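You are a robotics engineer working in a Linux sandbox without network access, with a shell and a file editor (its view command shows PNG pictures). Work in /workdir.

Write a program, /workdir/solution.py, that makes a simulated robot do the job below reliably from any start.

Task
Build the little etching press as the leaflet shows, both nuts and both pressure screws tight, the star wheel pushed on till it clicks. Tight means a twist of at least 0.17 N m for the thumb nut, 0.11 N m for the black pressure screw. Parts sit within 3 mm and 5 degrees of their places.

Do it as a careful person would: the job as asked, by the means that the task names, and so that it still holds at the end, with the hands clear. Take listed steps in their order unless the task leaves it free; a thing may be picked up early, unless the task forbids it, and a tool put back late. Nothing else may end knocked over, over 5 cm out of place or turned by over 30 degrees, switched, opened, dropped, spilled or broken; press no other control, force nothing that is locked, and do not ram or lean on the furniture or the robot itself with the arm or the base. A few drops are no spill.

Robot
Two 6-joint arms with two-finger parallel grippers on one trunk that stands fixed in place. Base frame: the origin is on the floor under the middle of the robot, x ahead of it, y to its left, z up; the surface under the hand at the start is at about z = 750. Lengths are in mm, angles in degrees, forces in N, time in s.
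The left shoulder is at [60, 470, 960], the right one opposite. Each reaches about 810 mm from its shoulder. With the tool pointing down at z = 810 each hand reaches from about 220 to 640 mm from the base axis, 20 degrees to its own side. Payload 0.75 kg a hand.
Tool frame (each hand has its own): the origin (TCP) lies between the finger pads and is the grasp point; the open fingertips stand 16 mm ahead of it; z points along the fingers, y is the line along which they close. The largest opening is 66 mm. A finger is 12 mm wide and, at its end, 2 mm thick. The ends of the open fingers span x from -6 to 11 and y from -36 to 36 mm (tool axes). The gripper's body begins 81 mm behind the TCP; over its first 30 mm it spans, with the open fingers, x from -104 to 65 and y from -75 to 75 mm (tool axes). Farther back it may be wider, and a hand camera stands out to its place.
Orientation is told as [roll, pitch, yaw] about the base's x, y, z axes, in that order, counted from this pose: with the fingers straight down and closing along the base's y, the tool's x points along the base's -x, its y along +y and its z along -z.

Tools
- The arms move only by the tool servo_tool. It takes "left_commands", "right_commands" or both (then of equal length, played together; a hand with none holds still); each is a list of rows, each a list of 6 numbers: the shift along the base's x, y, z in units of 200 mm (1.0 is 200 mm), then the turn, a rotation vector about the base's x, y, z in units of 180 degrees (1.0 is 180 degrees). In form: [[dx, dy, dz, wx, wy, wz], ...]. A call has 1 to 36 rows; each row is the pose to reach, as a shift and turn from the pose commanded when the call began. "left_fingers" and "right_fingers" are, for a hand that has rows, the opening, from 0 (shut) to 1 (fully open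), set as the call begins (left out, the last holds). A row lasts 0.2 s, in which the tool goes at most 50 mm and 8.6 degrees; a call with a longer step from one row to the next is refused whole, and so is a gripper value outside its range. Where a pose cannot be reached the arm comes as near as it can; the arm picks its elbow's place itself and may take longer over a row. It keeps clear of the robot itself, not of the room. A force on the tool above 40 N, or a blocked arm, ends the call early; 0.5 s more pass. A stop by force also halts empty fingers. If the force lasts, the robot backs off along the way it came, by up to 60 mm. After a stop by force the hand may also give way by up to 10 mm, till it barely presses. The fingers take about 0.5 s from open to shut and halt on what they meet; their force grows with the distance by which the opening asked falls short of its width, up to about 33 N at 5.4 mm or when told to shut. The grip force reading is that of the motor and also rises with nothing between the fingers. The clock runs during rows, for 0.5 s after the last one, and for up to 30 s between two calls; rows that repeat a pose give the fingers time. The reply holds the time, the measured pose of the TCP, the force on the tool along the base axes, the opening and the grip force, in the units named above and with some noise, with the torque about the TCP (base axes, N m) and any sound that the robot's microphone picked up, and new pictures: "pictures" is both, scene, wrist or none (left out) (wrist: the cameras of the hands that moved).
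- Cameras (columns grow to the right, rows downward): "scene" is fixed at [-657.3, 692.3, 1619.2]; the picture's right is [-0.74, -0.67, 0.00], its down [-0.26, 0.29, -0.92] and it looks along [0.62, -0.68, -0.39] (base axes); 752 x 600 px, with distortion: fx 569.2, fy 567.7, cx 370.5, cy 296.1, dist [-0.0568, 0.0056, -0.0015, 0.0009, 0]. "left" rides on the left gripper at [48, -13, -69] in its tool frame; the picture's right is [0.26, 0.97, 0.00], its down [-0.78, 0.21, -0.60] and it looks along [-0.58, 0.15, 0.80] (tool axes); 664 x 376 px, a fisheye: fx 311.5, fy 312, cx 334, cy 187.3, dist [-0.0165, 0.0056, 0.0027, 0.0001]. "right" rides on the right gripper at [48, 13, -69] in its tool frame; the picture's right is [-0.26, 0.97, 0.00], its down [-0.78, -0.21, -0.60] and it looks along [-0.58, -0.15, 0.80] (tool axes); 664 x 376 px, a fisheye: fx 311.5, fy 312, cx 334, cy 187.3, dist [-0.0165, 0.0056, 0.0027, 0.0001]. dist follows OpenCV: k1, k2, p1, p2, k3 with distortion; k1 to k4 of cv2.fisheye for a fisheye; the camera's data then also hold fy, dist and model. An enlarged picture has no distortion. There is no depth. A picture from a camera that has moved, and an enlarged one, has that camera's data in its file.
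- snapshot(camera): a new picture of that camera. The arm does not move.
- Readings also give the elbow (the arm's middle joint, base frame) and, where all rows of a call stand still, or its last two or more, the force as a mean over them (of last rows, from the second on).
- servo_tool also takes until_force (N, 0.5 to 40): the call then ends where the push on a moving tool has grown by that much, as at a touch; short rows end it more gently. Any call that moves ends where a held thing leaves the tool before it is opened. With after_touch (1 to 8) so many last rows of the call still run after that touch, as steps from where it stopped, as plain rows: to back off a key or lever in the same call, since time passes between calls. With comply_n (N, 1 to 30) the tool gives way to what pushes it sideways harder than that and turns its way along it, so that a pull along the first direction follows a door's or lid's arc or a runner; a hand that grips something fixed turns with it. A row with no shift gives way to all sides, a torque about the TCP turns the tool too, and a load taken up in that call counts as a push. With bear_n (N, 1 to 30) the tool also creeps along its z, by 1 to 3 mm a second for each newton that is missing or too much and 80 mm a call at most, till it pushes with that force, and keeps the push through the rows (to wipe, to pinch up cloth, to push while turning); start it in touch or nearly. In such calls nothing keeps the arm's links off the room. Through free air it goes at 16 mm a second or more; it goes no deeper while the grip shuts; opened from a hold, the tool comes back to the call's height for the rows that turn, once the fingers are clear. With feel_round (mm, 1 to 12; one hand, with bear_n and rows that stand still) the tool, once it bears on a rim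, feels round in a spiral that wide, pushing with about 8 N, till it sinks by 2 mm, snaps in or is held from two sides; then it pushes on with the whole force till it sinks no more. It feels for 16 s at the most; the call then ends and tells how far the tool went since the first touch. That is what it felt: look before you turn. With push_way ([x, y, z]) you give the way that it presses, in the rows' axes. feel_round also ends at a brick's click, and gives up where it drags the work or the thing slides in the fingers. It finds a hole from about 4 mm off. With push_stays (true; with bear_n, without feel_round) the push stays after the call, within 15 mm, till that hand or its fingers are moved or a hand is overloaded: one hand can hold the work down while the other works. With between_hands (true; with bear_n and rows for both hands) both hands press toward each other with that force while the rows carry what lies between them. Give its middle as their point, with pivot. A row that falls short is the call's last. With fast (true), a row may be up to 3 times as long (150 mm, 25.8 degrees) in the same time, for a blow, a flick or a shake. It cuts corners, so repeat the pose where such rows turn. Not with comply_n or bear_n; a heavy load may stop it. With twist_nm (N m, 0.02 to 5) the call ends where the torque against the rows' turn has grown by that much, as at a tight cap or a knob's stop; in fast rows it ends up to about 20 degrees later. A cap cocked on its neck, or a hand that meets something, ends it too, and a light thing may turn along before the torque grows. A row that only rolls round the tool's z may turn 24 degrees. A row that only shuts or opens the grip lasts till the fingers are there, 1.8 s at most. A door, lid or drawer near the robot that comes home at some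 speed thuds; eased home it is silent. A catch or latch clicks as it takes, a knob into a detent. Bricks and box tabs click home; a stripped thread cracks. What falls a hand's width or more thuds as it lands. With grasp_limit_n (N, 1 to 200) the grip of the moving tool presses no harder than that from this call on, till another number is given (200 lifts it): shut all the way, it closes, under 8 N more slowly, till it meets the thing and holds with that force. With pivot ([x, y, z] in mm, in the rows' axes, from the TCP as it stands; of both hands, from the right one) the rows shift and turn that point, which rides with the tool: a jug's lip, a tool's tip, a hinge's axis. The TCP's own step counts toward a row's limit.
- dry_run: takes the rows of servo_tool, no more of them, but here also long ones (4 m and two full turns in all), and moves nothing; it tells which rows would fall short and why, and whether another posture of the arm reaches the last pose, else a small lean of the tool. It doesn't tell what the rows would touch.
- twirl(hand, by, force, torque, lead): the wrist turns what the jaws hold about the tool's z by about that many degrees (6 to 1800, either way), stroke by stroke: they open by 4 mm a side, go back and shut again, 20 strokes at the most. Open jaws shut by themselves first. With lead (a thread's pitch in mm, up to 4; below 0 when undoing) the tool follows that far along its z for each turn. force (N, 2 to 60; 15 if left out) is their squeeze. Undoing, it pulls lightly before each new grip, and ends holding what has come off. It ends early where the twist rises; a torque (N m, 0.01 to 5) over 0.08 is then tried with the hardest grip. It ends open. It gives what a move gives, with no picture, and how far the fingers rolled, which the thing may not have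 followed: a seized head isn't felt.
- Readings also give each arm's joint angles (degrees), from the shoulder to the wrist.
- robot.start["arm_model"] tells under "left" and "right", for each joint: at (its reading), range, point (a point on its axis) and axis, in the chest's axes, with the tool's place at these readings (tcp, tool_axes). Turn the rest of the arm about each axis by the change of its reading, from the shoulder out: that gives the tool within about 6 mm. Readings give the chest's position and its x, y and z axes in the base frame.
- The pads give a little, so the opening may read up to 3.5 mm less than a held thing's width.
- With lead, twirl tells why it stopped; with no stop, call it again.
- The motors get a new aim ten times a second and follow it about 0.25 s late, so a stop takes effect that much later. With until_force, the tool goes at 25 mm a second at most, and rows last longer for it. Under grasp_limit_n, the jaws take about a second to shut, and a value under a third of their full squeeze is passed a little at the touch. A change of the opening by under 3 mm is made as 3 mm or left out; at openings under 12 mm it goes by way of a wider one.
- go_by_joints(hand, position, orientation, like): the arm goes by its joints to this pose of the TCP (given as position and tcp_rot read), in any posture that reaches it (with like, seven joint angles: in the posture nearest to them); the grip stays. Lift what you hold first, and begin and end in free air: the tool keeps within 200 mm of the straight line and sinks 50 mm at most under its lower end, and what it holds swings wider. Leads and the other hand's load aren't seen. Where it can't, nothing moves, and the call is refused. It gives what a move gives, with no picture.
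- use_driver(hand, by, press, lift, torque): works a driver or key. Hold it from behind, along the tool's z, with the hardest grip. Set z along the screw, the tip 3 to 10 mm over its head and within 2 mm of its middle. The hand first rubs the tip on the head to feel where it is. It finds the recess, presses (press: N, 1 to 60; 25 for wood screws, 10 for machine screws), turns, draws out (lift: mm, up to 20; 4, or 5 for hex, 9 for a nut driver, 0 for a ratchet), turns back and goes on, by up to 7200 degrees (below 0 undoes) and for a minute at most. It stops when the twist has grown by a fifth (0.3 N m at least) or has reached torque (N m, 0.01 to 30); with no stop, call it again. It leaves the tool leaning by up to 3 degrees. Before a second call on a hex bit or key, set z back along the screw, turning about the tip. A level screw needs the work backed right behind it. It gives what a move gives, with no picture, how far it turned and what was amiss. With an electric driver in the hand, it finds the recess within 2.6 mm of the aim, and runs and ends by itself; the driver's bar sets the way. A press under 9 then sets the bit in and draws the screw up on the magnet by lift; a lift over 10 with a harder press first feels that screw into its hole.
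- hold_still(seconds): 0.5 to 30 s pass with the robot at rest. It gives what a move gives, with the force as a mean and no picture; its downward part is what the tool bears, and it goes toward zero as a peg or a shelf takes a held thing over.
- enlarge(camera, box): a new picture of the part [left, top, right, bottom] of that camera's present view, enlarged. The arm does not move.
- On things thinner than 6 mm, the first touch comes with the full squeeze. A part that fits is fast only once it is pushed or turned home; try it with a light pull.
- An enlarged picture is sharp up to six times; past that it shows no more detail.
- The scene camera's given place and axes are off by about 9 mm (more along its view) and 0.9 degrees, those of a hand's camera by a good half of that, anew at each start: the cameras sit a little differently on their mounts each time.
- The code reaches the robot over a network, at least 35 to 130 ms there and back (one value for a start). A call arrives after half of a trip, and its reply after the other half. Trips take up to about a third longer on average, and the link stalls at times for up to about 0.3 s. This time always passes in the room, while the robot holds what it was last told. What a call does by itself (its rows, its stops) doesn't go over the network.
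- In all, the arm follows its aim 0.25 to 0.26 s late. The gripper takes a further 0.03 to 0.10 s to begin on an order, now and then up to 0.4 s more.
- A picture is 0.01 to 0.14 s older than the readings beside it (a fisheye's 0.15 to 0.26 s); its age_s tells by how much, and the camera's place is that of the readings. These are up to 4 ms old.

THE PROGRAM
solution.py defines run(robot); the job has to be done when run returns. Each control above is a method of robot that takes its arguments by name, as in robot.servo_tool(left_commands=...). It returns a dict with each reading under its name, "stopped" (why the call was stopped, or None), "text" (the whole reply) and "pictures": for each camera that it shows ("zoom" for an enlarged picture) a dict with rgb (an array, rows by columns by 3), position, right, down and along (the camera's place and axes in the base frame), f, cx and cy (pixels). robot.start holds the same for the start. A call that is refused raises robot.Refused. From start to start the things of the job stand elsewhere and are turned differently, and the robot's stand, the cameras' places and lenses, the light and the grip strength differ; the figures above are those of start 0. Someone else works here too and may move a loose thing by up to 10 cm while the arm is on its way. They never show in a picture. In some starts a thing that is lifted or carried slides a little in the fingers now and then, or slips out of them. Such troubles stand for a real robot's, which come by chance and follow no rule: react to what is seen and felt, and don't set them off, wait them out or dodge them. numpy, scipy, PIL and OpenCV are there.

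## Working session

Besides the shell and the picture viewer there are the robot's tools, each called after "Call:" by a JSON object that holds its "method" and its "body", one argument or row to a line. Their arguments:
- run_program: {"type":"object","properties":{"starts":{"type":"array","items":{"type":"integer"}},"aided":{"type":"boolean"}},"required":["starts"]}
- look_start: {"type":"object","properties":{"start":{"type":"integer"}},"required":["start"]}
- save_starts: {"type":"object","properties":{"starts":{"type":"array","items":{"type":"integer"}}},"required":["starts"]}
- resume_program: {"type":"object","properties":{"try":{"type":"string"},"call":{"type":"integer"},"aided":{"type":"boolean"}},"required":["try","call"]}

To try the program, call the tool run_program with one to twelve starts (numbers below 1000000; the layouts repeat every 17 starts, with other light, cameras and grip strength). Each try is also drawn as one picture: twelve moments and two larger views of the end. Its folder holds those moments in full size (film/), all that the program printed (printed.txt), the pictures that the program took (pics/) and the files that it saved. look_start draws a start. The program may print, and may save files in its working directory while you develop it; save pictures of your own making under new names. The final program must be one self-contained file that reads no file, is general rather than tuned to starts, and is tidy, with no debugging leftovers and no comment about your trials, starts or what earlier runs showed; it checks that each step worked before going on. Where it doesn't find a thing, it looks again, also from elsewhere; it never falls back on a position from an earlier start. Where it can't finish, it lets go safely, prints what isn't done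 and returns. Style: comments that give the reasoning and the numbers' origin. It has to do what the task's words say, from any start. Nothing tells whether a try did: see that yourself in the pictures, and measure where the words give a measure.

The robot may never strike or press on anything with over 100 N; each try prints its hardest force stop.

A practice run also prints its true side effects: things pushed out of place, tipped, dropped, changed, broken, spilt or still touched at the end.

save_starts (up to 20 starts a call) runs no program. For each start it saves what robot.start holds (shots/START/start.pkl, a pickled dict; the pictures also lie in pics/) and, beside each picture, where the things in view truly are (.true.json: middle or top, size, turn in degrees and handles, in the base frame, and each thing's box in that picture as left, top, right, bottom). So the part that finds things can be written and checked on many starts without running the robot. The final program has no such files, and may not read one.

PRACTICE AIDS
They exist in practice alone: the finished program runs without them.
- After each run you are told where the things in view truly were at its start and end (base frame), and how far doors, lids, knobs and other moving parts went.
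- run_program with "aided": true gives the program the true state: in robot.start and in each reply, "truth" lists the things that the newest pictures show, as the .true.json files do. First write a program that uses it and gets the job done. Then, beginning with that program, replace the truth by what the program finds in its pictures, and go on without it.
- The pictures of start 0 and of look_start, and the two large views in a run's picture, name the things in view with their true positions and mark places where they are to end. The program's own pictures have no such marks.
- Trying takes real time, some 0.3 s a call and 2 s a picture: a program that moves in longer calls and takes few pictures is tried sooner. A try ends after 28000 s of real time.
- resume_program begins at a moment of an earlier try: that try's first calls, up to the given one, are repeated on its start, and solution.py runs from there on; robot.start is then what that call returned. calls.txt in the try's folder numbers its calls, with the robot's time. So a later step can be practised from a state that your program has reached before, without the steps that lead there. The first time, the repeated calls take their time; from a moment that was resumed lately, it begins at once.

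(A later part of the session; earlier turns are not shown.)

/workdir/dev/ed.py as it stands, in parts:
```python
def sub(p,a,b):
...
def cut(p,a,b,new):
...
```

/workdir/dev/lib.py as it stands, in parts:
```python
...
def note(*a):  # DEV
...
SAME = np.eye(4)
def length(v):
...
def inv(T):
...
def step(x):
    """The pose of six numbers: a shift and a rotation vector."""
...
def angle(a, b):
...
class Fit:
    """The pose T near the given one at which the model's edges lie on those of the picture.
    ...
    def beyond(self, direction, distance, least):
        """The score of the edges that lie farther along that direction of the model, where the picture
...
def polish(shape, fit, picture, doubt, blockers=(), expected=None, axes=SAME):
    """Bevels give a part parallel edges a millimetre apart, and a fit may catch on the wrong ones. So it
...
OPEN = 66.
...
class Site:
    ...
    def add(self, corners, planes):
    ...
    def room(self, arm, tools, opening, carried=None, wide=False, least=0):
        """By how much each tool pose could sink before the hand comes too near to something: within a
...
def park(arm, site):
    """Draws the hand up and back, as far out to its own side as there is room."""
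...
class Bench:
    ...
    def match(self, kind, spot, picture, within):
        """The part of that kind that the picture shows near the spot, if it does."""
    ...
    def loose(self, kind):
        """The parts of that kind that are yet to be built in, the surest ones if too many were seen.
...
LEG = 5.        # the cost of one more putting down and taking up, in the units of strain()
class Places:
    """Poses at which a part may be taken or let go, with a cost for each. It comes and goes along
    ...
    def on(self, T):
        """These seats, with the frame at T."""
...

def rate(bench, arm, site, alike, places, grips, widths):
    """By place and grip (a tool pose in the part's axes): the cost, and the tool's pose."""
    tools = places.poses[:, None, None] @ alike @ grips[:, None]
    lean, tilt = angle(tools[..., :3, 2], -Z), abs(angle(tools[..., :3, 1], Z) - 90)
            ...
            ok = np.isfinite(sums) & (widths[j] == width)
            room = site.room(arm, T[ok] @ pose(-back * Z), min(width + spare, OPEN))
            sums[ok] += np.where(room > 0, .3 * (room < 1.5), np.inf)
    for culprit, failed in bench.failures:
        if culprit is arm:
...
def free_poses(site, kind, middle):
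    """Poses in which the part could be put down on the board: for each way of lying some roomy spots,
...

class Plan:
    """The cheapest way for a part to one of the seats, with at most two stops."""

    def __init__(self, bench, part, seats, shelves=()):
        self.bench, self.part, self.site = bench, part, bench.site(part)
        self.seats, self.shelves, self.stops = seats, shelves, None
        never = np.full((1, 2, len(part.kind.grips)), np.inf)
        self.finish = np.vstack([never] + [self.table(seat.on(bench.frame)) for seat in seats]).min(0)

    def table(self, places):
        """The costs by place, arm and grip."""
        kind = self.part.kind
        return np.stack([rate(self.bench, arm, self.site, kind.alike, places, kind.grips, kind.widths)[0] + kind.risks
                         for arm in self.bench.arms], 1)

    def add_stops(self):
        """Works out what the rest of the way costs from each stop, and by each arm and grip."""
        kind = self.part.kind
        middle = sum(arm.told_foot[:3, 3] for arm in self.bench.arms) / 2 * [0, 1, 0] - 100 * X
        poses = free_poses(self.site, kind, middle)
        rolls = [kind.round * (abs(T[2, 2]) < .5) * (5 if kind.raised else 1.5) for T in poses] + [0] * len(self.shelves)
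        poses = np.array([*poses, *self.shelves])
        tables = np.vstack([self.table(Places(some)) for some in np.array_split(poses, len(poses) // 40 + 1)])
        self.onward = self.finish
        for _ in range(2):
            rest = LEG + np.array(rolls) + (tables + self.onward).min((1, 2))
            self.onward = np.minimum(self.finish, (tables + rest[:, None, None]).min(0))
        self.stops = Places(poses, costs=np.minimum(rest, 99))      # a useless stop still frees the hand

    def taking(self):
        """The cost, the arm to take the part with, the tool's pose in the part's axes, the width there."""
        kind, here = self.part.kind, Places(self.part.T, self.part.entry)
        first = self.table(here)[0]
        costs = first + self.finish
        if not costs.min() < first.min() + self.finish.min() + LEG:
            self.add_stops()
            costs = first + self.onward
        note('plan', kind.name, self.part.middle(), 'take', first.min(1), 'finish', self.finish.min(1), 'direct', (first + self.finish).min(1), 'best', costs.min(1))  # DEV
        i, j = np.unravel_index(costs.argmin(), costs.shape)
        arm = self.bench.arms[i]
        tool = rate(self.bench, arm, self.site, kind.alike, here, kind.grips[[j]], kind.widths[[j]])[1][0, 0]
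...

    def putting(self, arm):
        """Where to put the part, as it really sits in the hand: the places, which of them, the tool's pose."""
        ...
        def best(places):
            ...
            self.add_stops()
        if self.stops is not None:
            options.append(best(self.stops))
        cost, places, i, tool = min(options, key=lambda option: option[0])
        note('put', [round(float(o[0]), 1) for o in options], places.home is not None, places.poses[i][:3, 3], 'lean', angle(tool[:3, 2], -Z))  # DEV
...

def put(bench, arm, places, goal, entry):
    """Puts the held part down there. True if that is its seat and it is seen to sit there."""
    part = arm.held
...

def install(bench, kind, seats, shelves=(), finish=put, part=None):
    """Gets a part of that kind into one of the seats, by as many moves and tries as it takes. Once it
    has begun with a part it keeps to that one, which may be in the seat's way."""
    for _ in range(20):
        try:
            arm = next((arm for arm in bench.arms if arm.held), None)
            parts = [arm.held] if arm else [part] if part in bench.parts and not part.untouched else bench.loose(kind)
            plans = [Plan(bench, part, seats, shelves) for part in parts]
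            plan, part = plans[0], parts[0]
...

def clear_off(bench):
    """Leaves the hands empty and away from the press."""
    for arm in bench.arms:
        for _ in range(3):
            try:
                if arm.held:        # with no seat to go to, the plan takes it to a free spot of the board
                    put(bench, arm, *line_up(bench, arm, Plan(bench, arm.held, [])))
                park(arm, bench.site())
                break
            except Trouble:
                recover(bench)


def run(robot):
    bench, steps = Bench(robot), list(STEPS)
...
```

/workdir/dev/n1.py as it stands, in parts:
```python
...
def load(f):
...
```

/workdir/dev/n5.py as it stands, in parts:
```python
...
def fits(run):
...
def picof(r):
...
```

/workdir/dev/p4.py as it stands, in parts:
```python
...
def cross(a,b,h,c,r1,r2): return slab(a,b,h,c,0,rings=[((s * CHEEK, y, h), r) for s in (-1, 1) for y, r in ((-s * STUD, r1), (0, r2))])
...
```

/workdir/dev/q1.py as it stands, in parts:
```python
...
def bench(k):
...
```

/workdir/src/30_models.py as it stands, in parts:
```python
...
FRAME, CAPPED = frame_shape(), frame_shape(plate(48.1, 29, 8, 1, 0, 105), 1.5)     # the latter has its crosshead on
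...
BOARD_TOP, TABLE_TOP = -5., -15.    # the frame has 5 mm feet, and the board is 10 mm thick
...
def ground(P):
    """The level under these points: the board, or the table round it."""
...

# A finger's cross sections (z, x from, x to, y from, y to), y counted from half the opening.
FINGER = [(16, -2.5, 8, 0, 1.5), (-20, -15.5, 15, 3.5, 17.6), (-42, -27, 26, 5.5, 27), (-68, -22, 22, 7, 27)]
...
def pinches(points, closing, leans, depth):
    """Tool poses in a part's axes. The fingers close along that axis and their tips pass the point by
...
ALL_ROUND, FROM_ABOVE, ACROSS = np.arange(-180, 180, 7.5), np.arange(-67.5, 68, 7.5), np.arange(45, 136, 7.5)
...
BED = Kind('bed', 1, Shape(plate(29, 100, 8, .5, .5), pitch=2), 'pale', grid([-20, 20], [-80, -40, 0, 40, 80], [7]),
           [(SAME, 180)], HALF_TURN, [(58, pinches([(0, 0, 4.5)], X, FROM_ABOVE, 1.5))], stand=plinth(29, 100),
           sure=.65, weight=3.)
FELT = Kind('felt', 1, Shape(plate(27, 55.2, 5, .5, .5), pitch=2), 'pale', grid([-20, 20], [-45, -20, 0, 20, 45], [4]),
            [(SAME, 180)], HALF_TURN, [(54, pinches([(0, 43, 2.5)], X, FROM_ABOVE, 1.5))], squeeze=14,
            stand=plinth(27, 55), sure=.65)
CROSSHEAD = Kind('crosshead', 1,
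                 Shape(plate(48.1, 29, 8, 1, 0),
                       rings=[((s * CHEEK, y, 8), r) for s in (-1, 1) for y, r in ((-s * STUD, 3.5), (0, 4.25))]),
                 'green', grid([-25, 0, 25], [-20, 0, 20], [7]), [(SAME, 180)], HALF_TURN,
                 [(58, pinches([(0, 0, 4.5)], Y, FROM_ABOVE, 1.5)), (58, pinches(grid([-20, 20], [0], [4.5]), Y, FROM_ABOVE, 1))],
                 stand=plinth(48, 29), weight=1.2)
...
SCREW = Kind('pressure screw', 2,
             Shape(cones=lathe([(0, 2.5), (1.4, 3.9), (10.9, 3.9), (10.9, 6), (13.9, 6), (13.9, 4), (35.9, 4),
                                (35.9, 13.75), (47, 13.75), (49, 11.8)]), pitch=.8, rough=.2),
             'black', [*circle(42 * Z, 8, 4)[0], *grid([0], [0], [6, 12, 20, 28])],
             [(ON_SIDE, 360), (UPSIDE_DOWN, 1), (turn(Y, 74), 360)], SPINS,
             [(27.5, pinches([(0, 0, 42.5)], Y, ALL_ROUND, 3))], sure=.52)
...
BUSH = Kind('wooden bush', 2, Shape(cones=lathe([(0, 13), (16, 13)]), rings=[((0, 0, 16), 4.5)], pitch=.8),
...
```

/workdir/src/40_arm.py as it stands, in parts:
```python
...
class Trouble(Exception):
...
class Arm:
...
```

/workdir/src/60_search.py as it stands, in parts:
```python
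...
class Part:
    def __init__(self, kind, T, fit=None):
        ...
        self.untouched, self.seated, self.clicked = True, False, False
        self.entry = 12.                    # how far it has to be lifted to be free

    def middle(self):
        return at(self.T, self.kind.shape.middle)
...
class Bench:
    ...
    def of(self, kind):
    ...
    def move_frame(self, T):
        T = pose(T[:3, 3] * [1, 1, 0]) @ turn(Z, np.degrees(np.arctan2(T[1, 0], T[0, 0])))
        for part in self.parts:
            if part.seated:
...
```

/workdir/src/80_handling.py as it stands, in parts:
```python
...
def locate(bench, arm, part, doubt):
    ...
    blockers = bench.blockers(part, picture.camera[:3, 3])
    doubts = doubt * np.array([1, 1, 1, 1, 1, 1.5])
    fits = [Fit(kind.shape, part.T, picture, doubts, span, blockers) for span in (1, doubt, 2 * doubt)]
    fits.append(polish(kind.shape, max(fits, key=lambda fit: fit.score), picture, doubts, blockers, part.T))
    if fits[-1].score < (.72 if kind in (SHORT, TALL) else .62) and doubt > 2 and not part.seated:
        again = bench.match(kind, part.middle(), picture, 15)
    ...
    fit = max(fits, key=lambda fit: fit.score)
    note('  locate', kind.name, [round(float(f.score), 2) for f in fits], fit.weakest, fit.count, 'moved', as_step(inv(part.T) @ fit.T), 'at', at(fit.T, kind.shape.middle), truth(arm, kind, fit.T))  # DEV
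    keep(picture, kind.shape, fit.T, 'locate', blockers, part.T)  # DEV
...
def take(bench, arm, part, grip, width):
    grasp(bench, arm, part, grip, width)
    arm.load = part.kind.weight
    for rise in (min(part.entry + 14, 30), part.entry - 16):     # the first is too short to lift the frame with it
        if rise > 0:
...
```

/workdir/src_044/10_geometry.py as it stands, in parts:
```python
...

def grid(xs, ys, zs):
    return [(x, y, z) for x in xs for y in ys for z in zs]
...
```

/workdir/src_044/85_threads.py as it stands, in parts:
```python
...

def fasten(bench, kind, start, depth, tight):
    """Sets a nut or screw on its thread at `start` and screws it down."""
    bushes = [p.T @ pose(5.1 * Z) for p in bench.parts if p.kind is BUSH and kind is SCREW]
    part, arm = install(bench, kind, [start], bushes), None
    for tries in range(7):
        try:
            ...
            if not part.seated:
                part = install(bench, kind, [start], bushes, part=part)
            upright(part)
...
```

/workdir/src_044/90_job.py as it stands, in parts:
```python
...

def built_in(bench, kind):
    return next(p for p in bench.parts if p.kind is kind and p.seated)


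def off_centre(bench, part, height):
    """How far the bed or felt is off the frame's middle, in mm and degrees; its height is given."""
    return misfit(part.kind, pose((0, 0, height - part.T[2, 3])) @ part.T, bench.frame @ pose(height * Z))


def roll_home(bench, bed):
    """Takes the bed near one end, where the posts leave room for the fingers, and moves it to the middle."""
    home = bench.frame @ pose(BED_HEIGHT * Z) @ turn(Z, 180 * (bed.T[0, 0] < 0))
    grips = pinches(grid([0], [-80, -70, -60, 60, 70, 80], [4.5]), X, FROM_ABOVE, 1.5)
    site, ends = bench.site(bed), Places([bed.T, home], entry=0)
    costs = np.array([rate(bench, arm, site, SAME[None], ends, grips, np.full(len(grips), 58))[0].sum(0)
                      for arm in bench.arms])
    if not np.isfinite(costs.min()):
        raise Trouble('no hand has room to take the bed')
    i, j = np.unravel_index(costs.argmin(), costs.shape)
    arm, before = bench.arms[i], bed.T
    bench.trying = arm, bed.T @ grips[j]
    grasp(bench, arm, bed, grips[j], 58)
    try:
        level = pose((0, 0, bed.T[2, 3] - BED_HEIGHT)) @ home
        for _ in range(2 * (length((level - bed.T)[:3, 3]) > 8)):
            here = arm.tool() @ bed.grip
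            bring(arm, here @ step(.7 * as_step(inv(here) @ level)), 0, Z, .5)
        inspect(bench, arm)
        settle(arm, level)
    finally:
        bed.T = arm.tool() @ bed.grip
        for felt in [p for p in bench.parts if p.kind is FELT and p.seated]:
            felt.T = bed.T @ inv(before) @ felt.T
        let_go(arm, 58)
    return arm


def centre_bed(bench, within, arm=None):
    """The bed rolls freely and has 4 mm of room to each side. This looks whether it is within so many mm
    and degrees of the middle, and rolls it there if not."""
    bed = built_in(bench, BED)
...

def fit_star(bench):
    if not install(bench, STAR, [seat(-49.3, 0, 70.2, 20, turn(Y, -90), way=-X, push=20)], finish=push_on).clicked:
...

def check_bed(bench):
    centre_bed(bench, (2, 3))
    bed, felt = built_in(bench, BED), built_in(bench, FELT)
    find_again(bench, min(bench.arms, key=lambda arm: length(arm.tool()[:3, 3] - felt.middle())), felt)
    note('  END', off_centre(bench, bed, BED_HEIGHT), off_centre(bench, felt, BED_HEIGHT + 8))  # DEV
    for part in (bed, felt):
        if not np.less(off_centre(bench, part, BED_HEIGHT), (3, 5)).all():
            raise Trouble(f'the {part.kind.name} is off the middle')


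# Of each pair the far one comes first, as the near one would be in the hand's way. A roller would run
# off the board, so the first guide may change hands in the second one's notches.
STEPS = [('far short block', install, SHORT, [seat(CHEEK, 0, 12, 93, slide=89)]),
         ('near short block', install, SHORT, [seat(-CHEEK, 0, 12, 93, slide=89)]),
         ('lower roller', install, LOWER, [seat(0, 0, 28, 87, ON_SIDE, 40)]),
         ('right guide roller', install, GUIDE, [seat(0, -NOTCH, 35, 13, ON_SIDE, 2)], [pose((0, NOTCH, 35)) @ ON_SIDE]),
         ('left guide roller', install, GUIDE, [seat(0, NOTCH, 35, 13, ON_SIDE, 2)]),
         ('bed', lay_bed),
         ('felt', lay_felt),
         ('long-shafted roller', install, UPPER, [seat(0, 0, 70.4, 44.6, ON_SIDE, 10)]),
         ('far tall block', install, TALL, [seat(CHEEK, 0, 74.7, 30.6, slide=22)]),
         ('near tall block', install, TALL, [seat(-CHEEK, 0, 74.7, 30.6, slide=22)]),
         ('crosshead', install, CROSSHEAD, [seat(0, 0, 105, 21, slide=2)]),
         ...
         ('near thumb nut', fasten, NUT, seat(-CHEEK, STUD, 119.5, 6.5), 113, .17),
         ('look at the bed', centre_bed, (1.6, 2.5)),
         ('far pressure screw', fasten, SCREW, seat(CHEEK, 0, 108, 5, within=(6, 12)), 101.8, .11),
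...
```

```bash
cd /workdir/dev; cat > /tmp/e.py <<'E'
from ed import *
sub('10_geometry.py','def grid(xs','''def levelled(T, z):
    """The pose laid flat at that height."""
    return pose((*T[:2, 3], z)) @ turn(Z, np.degrees(np.arctan2(T[1, 0], T[0, 0])))


def grid(xs''')
sub('60_search.py',"        T = pose(T[:3, 3] * [1, 1, 0]) @ turn(Z, np.degrees(np.arctan2(T[1, 0], T[0, 0])))\n","        T = levelled(T, 0)\n")
E
PYTHONPATH=. python /tmp/e.py; python build.py lib; cat > n8.py <<'E'
from n5 import *
SH={k.name:k.shape for k in KINDS};SH.update(FRAME=FRAME,CAPPED=CAPPED)
np.set_printoptions(precision=1)
for k in (51,52,55,56,60,62,64,65):
    run=f'044_start{k}';D=fits(run);L=open(f'/workdir/runs/{run}/notes.txt').read().split('\n')
    for i,l in enumerate(L):
        m=re.search(r'locate (bed|felt) .*TRUE \[(.*?)\] yaw (\S+)',l)
        if not m: continue
        t=np.array(m[2].split(),float)
        if t[2]<40: continue
        r=D[int(re.search(r'pic (\d+)',L[i+1])[1])];p=picof(r);K=BED if m[1]=='bed' else FELT;bl=[(SH[s],T) for s,T in r[5]]
        T0=levelled(r[3],42.4+8*(K is FELT));dd=[3,10,.3,.1,.1,2]
        F=[Fit(K.shape,T0@pose(s),p,dd,2,bl,T0) for s in grid([-2.5,0,2.5],range(-12,13,4),[0])]
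        f=max(F,key=lambda f:f.score);f=polish(K.shape,f,p,dd,bl,T0);h=K.shape.corners[:,1].max()
        t=t+.5*np.sign(t)
        print(k,r[0],m[1],'%.2f %.2f'%(f.score,max(f.beyond(s*Y,h-1,12) for s in(-1,1))),f.count,'old',at(r[4],K.shape.middle)-t,'new',at(f.T,K.shape.middle)-t,'yaw %.1f'%((as_step(f.T)[5]+90)%180-90),(float(m[3]))%180-90,'eye',p.camera[:3,3].astype(int))
E
python n8.py 2>&1 | awk 'NR%2==0' | cut -c1-150
```

```text
51 89 bed 0.90 0.86 468 old [ 0.   0.8 -0.7] new [-0.1  2.  -0.5] yaw 0.3 0.0 eye [ -14 -131  134]
51 91 bed 0.85 0.78 780 old [ 0.1  1.  -0.9] new [ 0.1  0.8 -0.6] yaw 0.4 0.0 eye [ -15 -174  150]
51 95 bed 0.90 0.79 781 old [-0.3  0.2 -0.5] new [-0.3  0.2 -0.4] yaw 0.1 0.0 eye [ -17 -109  189]
51 99 bed 0.82 0.59 780 old [ 0.2 -0.6 -0.5] new [ 0.2 -0.8 -0.5] yaw 0.2 0.0 eye [ -15 -111  152]
51 109 bed 0.89 0.95 214 old [-1.1 -0.3  0.3] new [-0.5 -0.3 -0.1] yaw 0.3 0.0 eye [ 10 -28 173]
51 236 bed 0.78 0.89 577 old [-0.3 -0.3  0.6] new [-0.  -0.1  0.5] yaw 0.5 1.0 eye [-196  -10  169]
51 238 bed 0.70 0.86 457 old [0.3 0.3 2.9] new [ 0.1  0.1 -0.6] yaw 0.4 1.0 eye [ -18 -127  139]
51 335 bed 0.81 0.56 495 old [-0.5 -0.4  0.2] new [-0.2 -0.4 -0. ] yaw -0.9 -1.0 eye [-220   -9  197]
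52 54 bed 0.85 0.96 502 old [-0.5  1.5 -0.6] new [-0.6  0.3 -0.7] yaw -0.4 0.0 eye [ 11  48 151]
52 57 bed 0.83 0.91 247 old [-1.2  0.2 -0.8] new [-0.8 -0.2 -0.8] yaw -0.4 0.0 eye [ 15 108 177]
52 61 bed 0.84 0.91 262 old [0.9 0.7 1.2] new [ 0.5  0.1 -0.4] yaw -0.7 -1.0 eye [ 12  51 146]
52 63 bed 0.82 0.92 273 old [1.4 0.9 1.7] new [ 0.5  0.  -0.5] yaw -0.7 -1.0 eye [ 14  54 140]
52 67 bed 0.87 0.92 253 old [0.6 0.6 2.3] new [-0.1 -0.  -0.4] yaw -0.9 -1.0 eye [ 18  64 177]
52 71 bed 0.84 0.91 252 old [0.6 0.6 1.9] new [-0.2  0.  -0.4] yaw -0.6 -1.0 eye [ 16  58 146]
52 73 bed 0.81 0.91 267 old [0.8 0.9 2. ] new [-0.2  0.1 -0.4] yaw -0.7 -1.0 eye [ 15  57 141]
52 77 bed 0.87 0.91 253 old [0.7 1.6 2.5] new [-0.1  1.  -0.3] yaw -0.6 -1.0 eye [ 19  66 177]
52 87 felt 0.88 0.84 236 old [-0.4  0.1 -0.5] new [-0.3  0.1 -0.6] yaw 0.1 0.0 eye [ 12  46 162]
52 90 bed 0.87 0.92 254 old [0.3 1.5 2.1] new [-0.2  1.  -0.4] yaw -0.7 -1.0 eye [ 15  64 181]
52 93 bed 0.85 0.91 258 old [0.6 1.6 1.4] new [-0.1  0.8 -0.4] yaw 5.0 5.0 eye [ 19  59 152]
52 95 bed 0.88 0.88 594 old [1.1 2.7 4.6] new [ 0.3  1.3 -0.4] yaw 5.0 5.0 eye [-28 136 123]
52 99 bed 0.80 0.95 627 old [ 0.1  0.9 -0.2] new [ 0.1 -0.5 -0.2] yaw -0.0 0.0 eye [-13 131 172]
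52 103 bed 0.86 0.87 572 old [-0.5  0.8  0.2] new [-0.6  0.8  0.1] yaw 0.1 0.0 eye [-16 128 134]
52 105 bed 0.87 0.92 567 old [-0.5  0.7 -0.4] new [-0.5  0.8 -0.3] yaw 0.1 0.0 eye [-14 126 130]
52 109 felt 0.52 0.66 526 old [-3.2  5.5  4.5] new [-3.9  1.2 -0.5] yaw 0.3 0.0 eye [-16 129 136]
52 111 felt 0.80 0.71 500 old [-3.2  4.3  3.7] new [-0.1  0.7 -1.3] yaw 0.5 0.0 eye [-14 114 131]
52 119 bed 0.93 0.92 341 old [-0.8 -0.4 -0.6] new [-0.8 -0.7 -0.5] yaw 0.3 0.0 eye [-12 118 134]
52 264 bed 0.84 0.84 335 old [-0.2  0.6  0. ] new [-0.1  1.3 -0.1] yaw 0.2 0.0 eye [-205  -50  178]
52 377 bed 0.87 0.85 414 old [-0.6  0.5  3.4] new [-1.1  0.8 -0.3] yaw 0.2 0.0 eye [ -8 148 165]
52 381 bed 0.87 0.87 305 old [0.1 0.8 1.9] new [-0.6  1.3 -0.4] yaw -0.6 -1.0 eye [ -9 143 127]
52 383 bed 0.87 0.88 303 old [0.4 1.  3.2] new [-0.3  1.4 -0.3] yaw -0.6 -1.0 eye [-10 139 121]
52 387 bed 0.72 0.86 453 old [-0.3  0.5  4.8] new [-0.7  0.8 -0.2] yaw -0.1 0.0 eye [-15 150 157]
52 391 bed 0.86 0.88 308 old [-0.1  0.7  2.7] new [-0.7  1.1 -0.3] yaw 0.6 1.0 eye [-18 137 125]
52 393 bed 0.84 0.88 317 old [0.3 0.9 2.6] new [-0.4  1.3 -0.5] yaw 0.6 1.0 eye [-14 137 124]
52 397 bed 0.72 0.86 422 old [-0.3  0.2  4.8] new [-0.6  0.4 -0.1] yaw -0.2 0.0 eye [-18 147 160]
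52 400 felt 0.52 0.39 323 old [-9.5  8.1  6.2] new [-10.1   1.3  -0.6] yaw -5.0 0.0 eye [-18 136 126]
55 62 bed 0.90 0.95 535 old [ 0.2 -0.2 -0.8] new [ 0.3 -0.2 -0.6] yaw -0.0 0.0 eye [ 11 -22 173]
55 65 bed 0.88 0.92 780 old [ 0.6  0.4 -1.3] new [ 0.6  0.1 -0.6] yaw -0.0 0.0 eye [ -10 -177  195]
55 69 bed 0.84 0.65 780 old [-0.7  0.  -0.9] new [-0.7  0.3 -0.8] yaw -0.0 0.0 eye [ -14 -113  159]
55 79 bed 0.82 0.96 376 old [-1.3 -0.6 -2.6] new [-0.6 -0.7 -0.5] yaw -0.2 0.0 eye [ 13 -24 179]
55 81 felt 0.77 0.81 301 old [-0.9  1.2  2. ] new [-0.4  0.5 -1.1] yaw 0.1 0.0 eye [  9 -30 211]
55 88 felt 0.90 0.92 268 old [0.6 0.3 2.5] new [-0.4 -0.8 -0.8] yaw 0.1 0.0 eye [  7 -21 182]
55 91 felt 0.90 0.92 268 old [0.5 0.3 2.6] new [-0.4 -0.7 -0.8] yaw 0.1 0.0 eye [  7 -21 183]
55 93 felt 0.89 0.92 280 old [0.8 0.5 2.5] new [-0.3 -0.6 -0.8] yaw -0.0 0.0 eye [ 11 -19 174]
55 101 bed 0.90 0.96 359 old [-1.4 -0.6 -2. ] new [-1.3 -0.8 -0.5] yaw -0.1 0.0 eye [  8 -20 182]
55 103 felt 0.83 0.81 295 old [-0.1 -0.3 -0.5] new [-0.1 -0.3 -0.5] yaw 0.2 1.0 eye [ 13 -29 209]
55 110 felt 0.84 0.92 268 old [ 0.3 -0.   0.9] new [-0.  -0.4 -0.2] yaw 0.6 1.0 eye [  6 -15 182]
55 113 felt 0.83 0.92 268 old [ 0.5 -0.1  1.3] new [ 0.  -0.4 -0.1] yaw 0.6 1.0 eye [  6 -15 182]
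55 202 bed 0.82 0.75 444 old [-0.3 -1.3 -3. ] new [-0.3 -1.1 -0.4] yaw 0.1 0.0 eye [  -8 -122  201]
55 206 bed 0.87 0.88 373 old [-0.1 -0.4  0.4] new [ 0.1 -0.6 -0.4] yaw -0.3 0.0 eye [  -9 -127  162]
55 281 felt 0.75 0.78 250 old [ 0.7  0.1 -1.2] new [ 0.7  0.  -1.1] yaw 0.6 1.0 eye [-202  -48  238]
56 56 bed 0.84 0.95 568 old [ 0.9  0.4 -0.1] new [ 0.9 -0.  -0.1] yaw 0.0 0.0 eye [ 11  77 172]
56 58 bed 0.81 0.76 310 old [ 1.  -0.7  0.4] new [ 0.8 -0.8 -0.1] yaw -0.1 0.0 eye [ 14 121 168]
56 62 bed 0.83 0.81 302 old [-1.1 -0.7  1. ] new [-1.2 -0.6  0.1] yaw -0.3 0.0 eye [ 12  89 202]
56 66 bed 0.84 0.82 305 old [ 0.2 -1.   0.8] new [ 0.  -0.9  0.1] yaw 0.3 0.0 eye [ 10  78 171]
56 68 bed 0.80 0.67 309 old [ 0.4 -2.7  1. ] new [ 0.3 -2.7  0.1] yaw 0.4 0.0 eye [ 12  75 172]
56 72 bed 0.83 0.78 302 old [-0.  -1.4  0.8] new [-0.2 -1.4  0.1] yaw 0.1 0.0 eye [ 14  90 203]
56 76 bed 0.82 0.71 307 old [-0.1 -1.1  0.3] new [-0.2 -1.1  0.2] yaw -0.3 0.0 eye [ 13  77 173]
56 86 bed 0.83 0.65 367 old [ 0.1 -1.1 -0.4] new [ 0.3 -1.   0.1] yaw 0.0 0.0 eye [ 15  74 181]
56 227 bed 0.85 0.91 588 old [ 0.3 -0.5 -0.1] new [-0.  -0.4  0.1] yaw 0.0 0.0 eye [-248  -67  186]
56 229 bed 0.77 0.72 246 old [-0.1 -2.7 -1.7] new [-0.1 -2.8 -0. ] yaw 0.3 0.0 eye [ 21  71 168]
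56 233 bed 0.82 0.84 250 old [-0.7 -1.3  1.3] new [-0.7 -1.3 -0.1] yaw -0.3 0.0 eye [ 13  92 203]
56 237 bed 0.80 0.79 256 old [-0.4  0.4  0.4] new [-0.5  0.4  0. ] yaw -0.5 0.0 eye [ 16  79 173]
56 388 bed 0.88 0.89 335 old [-0.7  0.8  1.5] new [-0.7  0.8 -0.1] yaw -0.8 -1.0 eye [ 18 105 207]
56 392 bed 0.84 0.85 274 old [0.2 0.8 1. ] new [0.2 0.8 0.2] yaw -0.2 0.0 eye [ 11  93 175]
60 48 bed 0.91 0.95 459 old [ 0.5  1.4 -0.8] new [ 0.5  0.6 -0.7] yaw 0.1 0.0 eye [ 15  14 151]
60 51 bed 0.89 0.95 338 old [ 0.1  0.6 -1.8] new [ 0.3  0.  -0.9] yaw 0.2 0.0 eye [ 15  74 181]
60 55 bed 0.92 0.96 342 old [-0.7  1.3 -0.2] new [-0.7  0.9 -0.5] yaw -0.4 0.0 eye [ 11  10 144]
60 65 bed 0.91 0.94 214 old [-0.6  1.1  0.9] new [-0.3  0.6 -0.5] yaw -0.3 0.0 eye [ 13  26 167]
60 172 bed 0.87 0.93 372 old [0.7 0.2 0.6] new [0.6 0.6 0.3] yaw -0.5 0.0 eye [ 49  20 292]
60 174 bed 0.84 0.86 491 old [ 0.3  0.3 -0.2] new [ 0.3  0.3 -0.2] yaw -0.3 0.0 eye [-15 117 142]
60 178 bed 0.81 0.73 362 old [0.2 0.3 1.5] new [ 0.1  0.4 -0.3] yaw -0.4 -1.0 eye [-14 110 179]
60 182 bed 0.84 0.87 410 old [0.1 0.6 0. ] new [ 0.1  0.6 -0.4] yaw -0.4 0.0 eye [-16 115 149]
60 267 felt 0.73 0.78 208 old [ 0.   0.5 -0.7] new [ 0.3  0.4 -0.9] yaw -0.3 -1.0 eye [-154  -20  203]
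62 54 bed 0.91 0.96 475 old [-0.6  1.4  0. ] new [-0.7 -0.   0. ] yaw 0.1 0.0 eye [ -3 -10 155]
62 56 bed 0.90 0.99 361 old [-0.2 -0.7 -0.6] new [-0.2 -0.6 -0.5] yaw 0.1 0.0 eye [-10 -68 146]
62 67 felt 0.71 0.83 264 old [-0.2 -0.8  1.4] new [-0.6 -0.1 -0.1] yaw -0.1 0.0 eye [ 10  17 171]
62 70 bed 0.89 0.93 605 old [-1.  -2.1 -0.6] new [-1.  -2.1 -0.4] yaw -0.3 0.0 eye [-13 129 186]
62 74 bed 0.90 0.95 600 old [-0.5 -1.   0. ] new [-0.5 -1.  -0. ] yaw -0.7 -1.0 eye [-11 131 152]
64 54 bed 0.88 0.67 444 old [-0.4 -9.6 -0.7] new [-0.4  0.6 -0.7] yaw -0.0 0.0 eye [  9  26 150]
64 57 bed 0.87 0.94 280 old [-0.7  0.3 -2.7] new [-0.3 -0.1 -0.9] yaw 0.1 0.0 eye [  6  98 181]
64 61 bed 0.89 0.93 264 old [-1.2  1.2  0.3] new [-1.2  0.7 -0.5] yaw -0.1 0.0 eye [  1  35 142]
64 63 bed 0.90 0.95 331 old [-1.   1.6 -0.4] new [-1.   1.1 -0.7] yaw -0.1 0.0 eye [  5  19 140]
65 56 bed 0.84 0.77 514 old [ 0.3  0.4 -1.1] new [ 0.4  0.7 -0.8] yaw 0.6 1.0 eye [  7  26 168]
65 58 bed 0.91 0.98 462 old [ 0.3 -0.6 -1. ] new [ 0.2 -1.1 -0.6] yaw 0.7 1.0 eye [ -9 111 160]
65 66 bed 0.85 0.75 520 old [ 0.1  1.  -1.1] new [ 0.2  0.7 -0.7] yaw 0.1 0.0 eye [  8  18 173]
65 68 bed 0.83 0.71 784 old [ 0.1 -1.8 -0.9] new [ 0.1 -1.5 -0.5] yaw -0.0 0.0 eye [-12 183 158]
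65 79 felt 0.74 0.51 244 old [ 1.2 -0.5  3.1] new [-0.   0.2 -0.7] yaw -0.1 0.0 eye [ 10  33 183]
65 82 bed 0.88 0.92 294 old [-1.3  0.7  0.7] new [-1.4  0.7  0. ] yaw -0.0 0.0 eye [ 11 -41 190]
65 86 bed 0.81 0.88 241 old [-0.1  1.3  0.9] new [ 0.2  1.5 -0.1] yaw -0.0 0.0 eye [  9 -43 151]
65 182 bed 0.84 0.92 544 old [-1.1  0.2  0.2] new [-1.1  0.2  0. ] yaw -0.1 0.0 eye [  9 -50 307]
65 266 felt 0.73 0.67 57 old [-1.7  0.7  0.7] new [-0.1  1.1 -0.6] yaw -0.5 0.0 eye [-236  -45  204]
```

```bash
cd /workdir/dev; cat > /tmp/e.py <<'E'
from ed import *
sub('60_search.py',"""        self.entry = 12.                    # how far it has to be lifted to be free
""","""        self.entry = 12.                    # how far it has to be lifted to be free
        self.level = None                   # the height of the bed or felt, once it is seen to lie in the press
""")
cut('80_handling.py','    doubts = doubt * np.array([1, 1, 1, 1, 1, 1.5])','    if fits[-1].score < (.72','''    doubts, starts = doubt * np.array([1, 1, 1, 1, 1, 1.5]), [(part.T, span) for span in (1, doubt, 2 * doubt)]
    if part.level:      # little of it shows, and a fit that is free to rise catches on the wrong edges
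        part.T, doubts = levelled(part.T, part.level), [3, 10, .3, .1, .1, 2]
        starts = [(part.T @ pose(shift), 2) for shift in grid([-5, -2.5, 0, 2.5, 5], range(-12, 13, 4), [0])]
    fits = [Fit(kind.shape, T, picture, doubts, span, blockers, part.T) for T, span in starts]
    fits.append(polish(kind.shape, max(fits, key=lambda fit: fit.score), picture, doubts, blockers, part.T))
''')
sub('80_handling.py',"[round(float(f.score), 2) for f in fits], fit.weakest","[round(float(f.score), 2) for f in fits[-5:]], fit.weakest")
sub('80_handling.py',"    arm.load = part.kind.weight\n","    arm.load, part.seated, part.level = part.kind.weight, False, None\n")
cut('90_job.py','def built_in(','def fit_star(','''def built_in(bench, kind):
    return next(p for p in bench.parts if p.kind is kind and p.seated)


def gauge(bench, part):
    """How far the bed or felt is off the frame's middle: x, y and yaw. One of its ends has to show, and
    the frame is sighted from the same place, so that the arm's own errors drop out."""
    arm, tried = min(bench.arms, key=lambda arm: length(arm.tool()[:3, 3] - part.middle())), []
    end = part.kind.shape.corners[:, 1].max() - 1
    for _ in range(5):
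        if length(arm.camera()[:3, 3] - part.middle()) < 300 and bench.track_frame(arm, insist=True) \\
                and locate(bench, arm, part, 2) and max(part.fit.beyond(way, end, 20) for way in (Y, -Y)) > .5:
            x, y, *_, yaw = as_step(inv(bench.frame) @ part.T)
            note('  gauge', part.kind.name, x, y, (yaw + 90) % 180 - 90)  # DEV
            return np.array([x, y, (yaw + 90) % 180 - 90])
        tried.append(arm.camera()[:3, 3])
        view(bench, arm, part, tried)
    raise Trouble(f'the {part.kind.name} cannot be made out')


def shift(bench, part, by):
    """Takes the bed or felt near one end, where the posts leave room for the fingers, and moves it by x, y
    and yaw. The bed rolls; the felt is lifted a little, as it would drag the bed along."""
    goal = bench.frame @ pose((*by[:2], 0)) @ inv(bench.frame) @ part.T @ turn(Z, by[2])
    kind, width = part.kind, part.kind.widths[0]
    ends = (43,) if kind is FELT else (60, 70, 80)
    grips = pinches(grid([0], np.outer(ends, [-1, 1]).ravel(), [kind.shape.middle[2] + .4]), X, FROM_ABOVE, 1.5)
    site, places = bench.site(part), Places([part.T, goal], entry=0)
    costs = np.array([rate(bench, arm, site, SAME[None], places, grips, np.full(len(grips), width))[0].sum(0)
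                      for arm in bench.arms])
    if not np.isfinite(costs.min()):
        raise Trouble(f'no hand has room to shift the {kind.name}')
    i, j = np.unravel_index(costs.argmin(), costs.shape)
    arm, before = bench.arms[i], part.T
    bench.trying = arm, part.T @ grips[j]
    grasp(bench, arm, part, grips[j], width)
    try:
        if kind is FELT:
            bring(arm, arm.tool() @ part.grip, 4, Z, .3)
            goal = pose(2.5 * Z) @ goal
        for _ in range(2 * (length((goal - part.T)[:3, 3]) > 8)):
            here = arm.tool() @ part.grip
            bring(arm, here @ step(.7 * as_step(inv(here) @ goal)), 0, Z, .3)
        inspect(bench, arm)
        settle(arm, goal)
    finally:
        part.T = levelled(arm.tool() @ part.grip, part.level)
        for felt in [p for p in bench.of(FELT) if p.seated and kind is BED]:
            felt.T = part.T @ inv(before) @ felt.T
        let_go(arm, width)
    bench.trying = None


def centre(bench, kinds, mm, degrees):
    """The bed rolls freely and has 4 mm of room to each side, and nothing guides the felt. This looks
    whether they are that near to the middle; if not, it shifts the first kind, on which the second
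    rides. Gives how far off they are at last, in mm and degrees."""
    parts, worst = [built_in(bench, kind) for kind in kinds], (np.inf, np.inf)
    for tries in range(6):
        try:
            offs = np.array([gauge(bench, part) for part in parts])
            worst, mean = (length(offs[:, :2]).max(), abs(offs[:, 2]).max()), offs.mean(0)
            if np.less(worst, (mm + .1 * tries, degrees)).all() or length(mean) < .9 or tries == 5:
                break
            shift(bench, parts[0], -mean)
        except Trouble as trouble:
            note('TROUBLE', trouble)  # DEV
            recover(bench)
    note('  centred', [k.name for k in kinds], tries, *worst)  # DEV
    return worst


def lay_bed(bench):
    """There is no room for fingers at the middle of a centred bed, so it is put down off centre."""
    install(bench, BED, [seat(0, y, BED_HEIGHT, 84, within=(9, 4)) for y in (-58, -46, 46, 58)]).level = BED_HEIGHT
    if centre(bench, [BED], 1.1, 1.5)[0] > 5:
        raise Trouble('the bed cannot be rolled to the middle')


def lay_felt(bench):
    """Laying the felt may nudge the bed, so both are looked at, and put right."""
    install(bench, FELT, [seat(0, 0, BED_HEIGHT + 9.5, 75, slide=4, within=(9, 8))]).level = BED_HEIGHT + 8
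    for kinds, mm in (([BED], 1.5), ([FELT], 1.5), ([BED, FELT], 1.9)):
        centre(bench, kinds, mm, 2.5)


''')
cut('90_job.py','def check_bed(','# Of each pair','''def check_bed(bench):
    if not np.less(centre(bench, [BED, FELT], 2.4, 4), (3, 5)).all():
        raise Trouble('the bed or the felt is off the middle')


def secure_screw(bench):
    """A screw that lies with its head on the very edge of the board rolls off at the least jolt, and the
    table ends 35 mm farther on. So it is moved to a safe place before anything else is touched."""
    def head(screw):
        return at(screw.T, 42 * Z)

    def teeters(screw):
        return head(screw)[2] > BOARD_TOP + 11 and np.ptp(ground(head(screw) + np.array(grid([-9, 9], [-9, 9], [0])))) > 0

    for screw in sorted(filter(teeters, bench.of(SCREW)), key=lambda screw: head(screw)[0])[:1]:
        try:
            install(bench, SCREW, [], bushes(bench), part=screw, tries=4)
        except Trouble:
            pass        # its own step looks for it again


''')
sub('90_job.py',"STEPS = [('far short block'","STEPS = [('securing the screws', secure_screw),\n         ('far short block'")
sub('90_job.py',"('look at the bed', centre_bed, (1.6, 2.5)),","('look at bed and felt', centre, [BED, FELT], 2, 3),")
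sub('85_threads.py',"""def fasten(bench""","""def bushes(bench):
    \"\"\"Where a screw can be stood up: in the wooden bushes that are empty.\"\"\"
    return [p.T @ pose(5.1 * Z) for p in bench.of(BUSH) if not any(s.covers(p.middle())[0] for s in bench.of(SCREW))]


def fasten(bench""")
sub('85_threads.py',"""    bushes = [p.T @ pose(5.1 * Z) for p in bench.parts if p.kind is BUSH and kind is SCREW]
    part, arm = install(bench, kind, [start], bushes), None
""","""    shelves = bushes(bench) if kind is SCREW else []
    part, arm = install(bench, kind, [start], shelves), None
""")
sub('85_threads.py',"install(bench, kind, [start], bushes, part=part)","install(bench, kind, [start], shelves, part=part)")
E
PYTHONPATH=. python /tmp/e.py; python build.py lib; python lint.py; python - <<'E'
import sys;sys.path.insert(0,'/workdir/dev')
from n1 import *
import glob
for f in sorted(glob.glob('/workdir/runs/04[34]_start*/s0.pkl')):
    b=load(f);k=int(f.split('start')[1].split('/')[0])
    print(k,k%17,[(at(p.T,42*Z).round().astype(int).tolist(),int(angle(p.T[:3,2],Z))) for p in b.parts if p.kind is SCREW],[p.middle().astype(int).tolist() for p in b.parts if p.kind is BUSH])
E
```

```text
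51 0 [([-142, -332, 9], 89), ([49, -421, 9], 90)] [[-80, -374, 2], [-5, -374, 2]]
52 1 [([-165, -163, 8], 90), ([110, -351, 9], 90)] [[-80, -374, 2], [-4, -374, 2]]
53 2 [([61, -405, 10], 90), ([-106, -361, 9], 90)] [[-79, -374, 2], [-5, -375, 1]]
55 4 [([-218, -438, -2], 91), ([-21, -429, -1], 94)] [[-80, -374, 2], [-5, -375, 2]]
56 5 [([81, -409, 9], 89), ([21, -133, 10], 90)] [[-4, -375, 1], [-80, -374, 2]]
58 7 [([20, -335, 9], 90), ([-210, -481, -3], 90)] [[-4, -374, 2], [-79, -375, 1]]
60 9 [([-196, -288, 9], 89), ([220, -355, 0], 74)] [[-80, -374, 1], [-5, -375, 1]]
61 10 [([-143, -123, 10], 89), ([32, -212, 9], 89)] [[-80, -375, 2], [-4, -375, 1]]
62 11 [([49, -362, 8], 89), ([3, -443, -2], 90)] []
64 13 [([-160, -228, 9], 90), ([35, -344, 9], 90)] [[-80, -374, 2], [-4, -375, 2]]
65 14 [([-36, -544, -1], 90), ([110, -365, 9], 90)] [[-4, -375, 1], [-79, -374, 2]]
67 16 [([29, -378, 9], 89), ([-228, -317, 11], 90)] [[-80, -374, 2], [-4, -374, 1]]
```

```bash
cd /workdir/dev; cat > /tmp/e.py <<'E'
from ed import *
sub('90_job.py',"np.array(grid([-9, 9], [-9, 9], [0]))","np.array(grid([-13, 13], [-13, 13], [0]))")
sub('90_job.py',"head(screw)[2] > BOARD_TOP + 11","head(screw)[2] > BOARD_TOP + 9")
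sub('70_plan.py',"""            room = site.room(arm, T[ok] @ pose(-back * Z), min(width + spare, OPEN))
            sums[ok] += np.where(room > 0, .3 * (room < 1.5), np.inf)
""","""            room = site.room(arm, T[ok] @ pose(-back * Z), min(width + spare, OPEN), least=-graze)
            sums[ok] += np.where(room > -graze, .3 * (room < 1.5) + 20 * (room <= 0), np.inf)
""")
sub('70_plan.py',"""def rate(bench, arm, site, alike, places, grips, widths):
    \"\"\"By place and grip (a tool pose in the part's axes): the cost, and the tool's pose.\"\"\"
""","""def rate(bench, arm, site, alike, places, grips, widths, graze=0):
    \"\"\"By place and grip (a tool pose in the part's axes): the cost, and the tool's pose. As a last
    resort the hand may use up `graze` mm of its margins.\"\"\"
""")
cut('70_plan.py','class Plan:','    def putting','''class Plan:
    """The cheapest way for a part to one of the seats, with at most two stops; without seats, to any stop."""

    def __init__(self, bench, part, seats, shelves=()):
        self.bench, self.part, self.site = bench, part, bench.site(part)
        self.seats, self.shelves, self.stops = seats, shelves, None
        if seats:
            self.finish = np.vstack([self.table(seat.on(bench.frame)) for seat in seats]).min(0)
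        else:
            self.add_stops()

    def table(self, places, graze=0):
        """The costs by place, arm and grip."""
        kind = self.part.kind
        return np.stack([rate(self.bench, arm, self.site, kind.alike, places, kind.grips, kind.widths, graze)[0] + kind.risks
                         for arm in self.bench.arms], 1)

    def add_stops(self):
        """Works out what the rest of the way costs from each stop, and by each arm and grip."""
        kind = self.part.kind
        middle = sum(arm.told_foot[:3, 3] for arm in self.bench.arms) / 2 * [0, 1, 0] - 100 * X
        poses = free_poses(self.site, kind, middle)
        rolls = [kind.round * (abs(T[2, 2]) < .5) * (5 if kind.raised else 1.5) for T in poses] + [0] * len(self.shelves)
        poses, rest = np.array([*poses, *self.shelves]), np.array(rolls)
        tables = np.vstack([self.table(Places(some)) for some in np.array_split(poses, len(poses) // 40 + 1)])
        if not self.seats:
            self.finish = (tables + rest[:, None, None]).min(0)
        self.onward = self.finish
        for _ in range(2 if self.seats else 0):
            rest = LEG + np.array(rolls) + (tables + self.onward).min((1, 2))
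            self.onward = np.minimum(self.finish, (tables + rest[:, None, None]).min(0))
        self.stops = Places(poses, costs=np.minimum(rest, 99))      # a useless stop still frees the hand

    def taking(self):
        """The cost, the arm to take the part with, the tool's pose in the part's axes, the width there."""
        kind, here = self.part.kind, Places(self.part.T, self.part.entry)
        graze = 3 * (kind in self.bench.tumbled)
        first = self.table(here, graze)[0]
        costs = first + self.finish
        if self.seats and not costs.min() < first.min() + self.finish.min() + LEG:
            self.add_stops()
            costs = first + self.onward
        note('plan', kind.name, self.part.middle(), 'take', first.min(1), 'finish', self.finish.min(1), 'direct', (first + self.finish).min(1), 'best', costs.min(1))  # DEV
        i, j = np.unravel_index(costs.argmin(), costs.shape)
        arm = self.bench.arms[i]
        tool = rate(self.bench, arm, self.site, kind.alike, here, kind.grips[[j]], kind.widths[[j]], graze)[1][0, 0]
        return costs.min(), arm, inv(self.part.T) @ tool, kind.widths[j]

''')
sub('70_plan.py',"""        if self.stops is not None:
            options.append(best(self.stops))
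""","""        for fall in (0, 3, 7, 12) if self.stops else ():       # a part that has swung may have to fall the last bit
            if not fall or all(np.isinf(option[0]) for option in options):
                options.append(best(Places(pose(fall * Z) @ self.stops.poses, costs=self.stops.costs)))
""")
sub('80_handling.py','''def install(bench, kind, seats, shelves=(), finish=put, part=None):
    """Gets a part of that kind into one of the seats, by as many moves and tries as it takes. Once it
    has begun with a part it keeps to that one, which may be in the seat's way."""
    for _ in range(20):
        try:
            arm = next((arm for arm in bench.arms if arm.held), None)
            parts = [arm.held] if arm else [part] if part in bench.parts and not part.untouched else bench.loose(kind)
''','''def install(bench, kind, seats, shelves=(), finish=put, part=None, tries=20):
    """Gets a part of that kind into one of the seats, by as many moves and tries as it takes. Once it
    has begun with a part it keeps to that one, which may be in the seat's way. Without seats, the given
    part is only put aside."""
    for _ in range(tries):
        if not seats and part not in bench.parts:
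            break
        try:
            arm = next((arm for arm in bench.arms if arm.held), None)
            keep_to = part in bench.parts and not (seats and part.untouched)
            parts = [arm.held] if arm else [part] if keep_to else bench.loose(kind)
''')
sub('80_handling.py',"(bench, arm, places, goal, entry):\n                return part","(bench, arm, places, goal, entry) or not seats:\n                return part")
cut('90_job.py','def clear_off','def run(','''def clear_off(bench):
    """Leaves the hands empty and away from the press."""
    for arm in bench.arms:
        for _ in range(3):
            try:
                if arm.held:
                    install(bench, arm.held.kind, [], part=arm.held, tries=3)
                park(arm, bench.site())
                break
            except Trouble:
                recover(bench)


''')
E
PYTHONPATH=. python /tmp/e.py; python build.py lib; python lint.py; cat > /tmp/t.py <<'E'
import sys,time;sys.path.insert(0,'/workdir/dev')
from n1 import *
import lib
lib.note=lambda *a: print(*a)
for k in (51,52,53,56,65,67):
    b=load(f'/workdir/runs/044_start{k}/s0.pkl')
    for s in b.of(SCREW):
        h=at(s.T,42*Z)
        if h[2]>4 and np.ptp(ground(h+np.array(grid([-13,13],[-13,13],[0]))))>0:
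            t=time.time();p=Plan(b,s,[],bushes(b));c,arm,grip,w=p.taking()
            s.grip,s.width=inv(grip),w;arm.held=s;pl,i,tool=p.putting(arm)
            print(k,h,arm.name,'lean',angle((s.T@grip)[:3,2],-Z),'up',pl.poses[i][2,2],time.time()-t);s.grip=arm.held=None
E
python /tmp/t.py
```

```text
plan pressure screw [  38.3 -407.5    8.6] take [inf  0.] finish [0. 0.] direct [inf 1.5] best [inf 1.5]
put [1.5] False [-154.5 -110.     8.7] lean 0.0
51 [  48.9 -421.5    8.6] right lean 0.0880489450175232 up 1.1102230246251565e-16 2.644502639770508
plan pressure screw [ 115.4 -333.9    9.4] take [inf 0.2] finish [0. 0.] direct [inf 1.6] best [inf 1.6]
put [1.0] False [ -80.1 -374.8   -0.6] lean 59.76881248775809
52 [ 110.4 -350.7    9.3] right lean 31.17078798894431 up 0.9999892272295843 2.4925897121429443
plan pressure screw [  48.3 -416.2    9.6] take [inf  0.] finish [0. 0.] direct [inf 1.5] best [inf 1.5]
put [1.5] False [-144.5 -110.     8.7] lean 0.0
53 [  61.3 -404.5    9.6] right lean 0.10006007508167883 up 1.1102230246251565e-16 2.866140127182007
plan pressure screw [  70.9 -423.7    9.4] take [inf  0.] finish [0. 0.] direct [inf 1.5] best [inf 1.5]
put [1.5] False [-204.5 -150.     8.7] lean 7.4999999999999645
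56 [  80.7 -409.1    9.5] right lean 7.612789896873481 up 1.1102230246251565e-16 2.704225540161133
plan pressure screw [  94.6 -373.     8.9] take [inf  0.] finish [0. 0.] direct [inf 1.5] best [inf 1.5]
put [1.5] False [-134.5  -90.     8.7] lean 0.0
65 [ 110.1 -365.     8.7] right lean 0.6818436282573569 up 1.1102230246251565e-16 2.512295722961426
plan pressure screw [-210.7 -316.3   11.1] take [inf  0.] finish [0. 0.] direct [inf 1.5] best [inf 1.5]
put [1.5] False [-154.5 -110.     8.7] lean 0.0
67 [-228.2 -316.8   10.9] right lean 0.9376791895447864 up 1.1102230246251565e-16 2.5001583099365234
```

```bash
cd /workdir/dev; cat > /tmp/e.py <<'E'
from ed import *
sub('70_plan.py',"""        rolls = [kind.round * (abs(T[2, 2]) < .5) * (5 if kind.raised else 1.5) for T in poses] + [0] * len(self.shelves)
""","""        rolls = [kind.round * (abs(T[2, 2]) < .5) * ((5 if kind.raised else 1.5) + 2 * near_edge(T[:3, 3], 50)) for T in poses]
        rolls += [0] * len(self.shelves)
""")
sub('30_models.py',"""# A finger's cross sections""","""def near_edge(P, within):
    \"\"\"Whether the board's edge passes that near to the point.\"\"\"
    return np.ptp(ground(P + within * np.array(grid([-1, 1], [-1, 1], [0])))) > 0


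# A finger's cross sections""")
sub('90_job.py',"np.ptp(ground(head(screw) + np.array(grid([-13, 13], [-13, 13], [0])))) > 0","near_edge(head(screw), 13)")
E
PYTHONPATH=. python /tmp/e.py; python build.py lib; python lint.py; cat > /tmp/t.py <<'E'
import sys,time;sys.path.insert(0,'/workdir/dev')
from n1 import *
import lib
lib.note=lambda *a: print(*a)
np.set_printoptions(precision=2)
b=load(f'/workdir/runs/044_start62/s10.pkl');b.tumbled.add(CROSSHEAD)
b.parts=[p for p in b.parts if p.kind is not CROSSHEAD]
C=pickle.load(open('/tmp/cross.pkl','rb'));print(len(C))
best=None
for p in C[:8]:
    if not isinstance(p,Picture): p=[x for x in p if isinstance(x,Picture)][0]
    t=time.time();r=b.match(CROSSHEAD,np.array([-90,-226,5.])+np.random.normal(size=3)*[5,5,0],p,30)
    print(r and (round(r.fit.score,2),r.middle(),angle(r.T[:3,2],Z)),time.time()-t)
    best=r or best
b.parts.append(best)
pl=Plan(b,best,[seat(0, 0, 105, 21, slide=2)]);print(pl.taking()[0])
E
python /tmp/t.py
```

```text
8
None 0.6856424808502197
(np.float64(0.86), array([ -89.31, -225.84,   10.83]), np.float64(23.647161633690054)) 0.9406201839447021
None 0.5585484504699707
(np.float64(0.78), array([ -88.76, -224.38,    9.3 ]), np.float64(24.17891266015153)) 1.080772876739502
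(np.float64(0.64), array([ -90.15, -225.06,   10.85]), np.float64(24.9959749103577)) 1.192842960357666
None 1.562375783920288
None 0.9879741668701172
None 0.5493083000183105
plan crosshead [ -90.15 -225.06   10.85] take [ inf 1.85] finish [ 0. inf] direct [inf inf] best [ inf 6.85]
6.845907143999491
```

```bash
cd /workdir/dev; cat sim.py
```

```text
from sim0 import *
t0=time.time();takes=[0];tk=lib.take
def take(*a): takes[0]+=1;tk(*a)
lib.take=take
try:
    for STEP[0],(name,action,*d) in enumerate(STEPS):
        note('STEP',name);action(b,*d)
    clear_off(b);res='OK'
except (Trouble,Hopeless) as e: res=f'FAIL {name}: {e}'
import collections
print(k,seed,tr.FR[k%17],res,'t',int(CL[0]),'cpu',int(time.time()-t0),'takes',takes[0],S,dict(collections.Counter(TR)))
```

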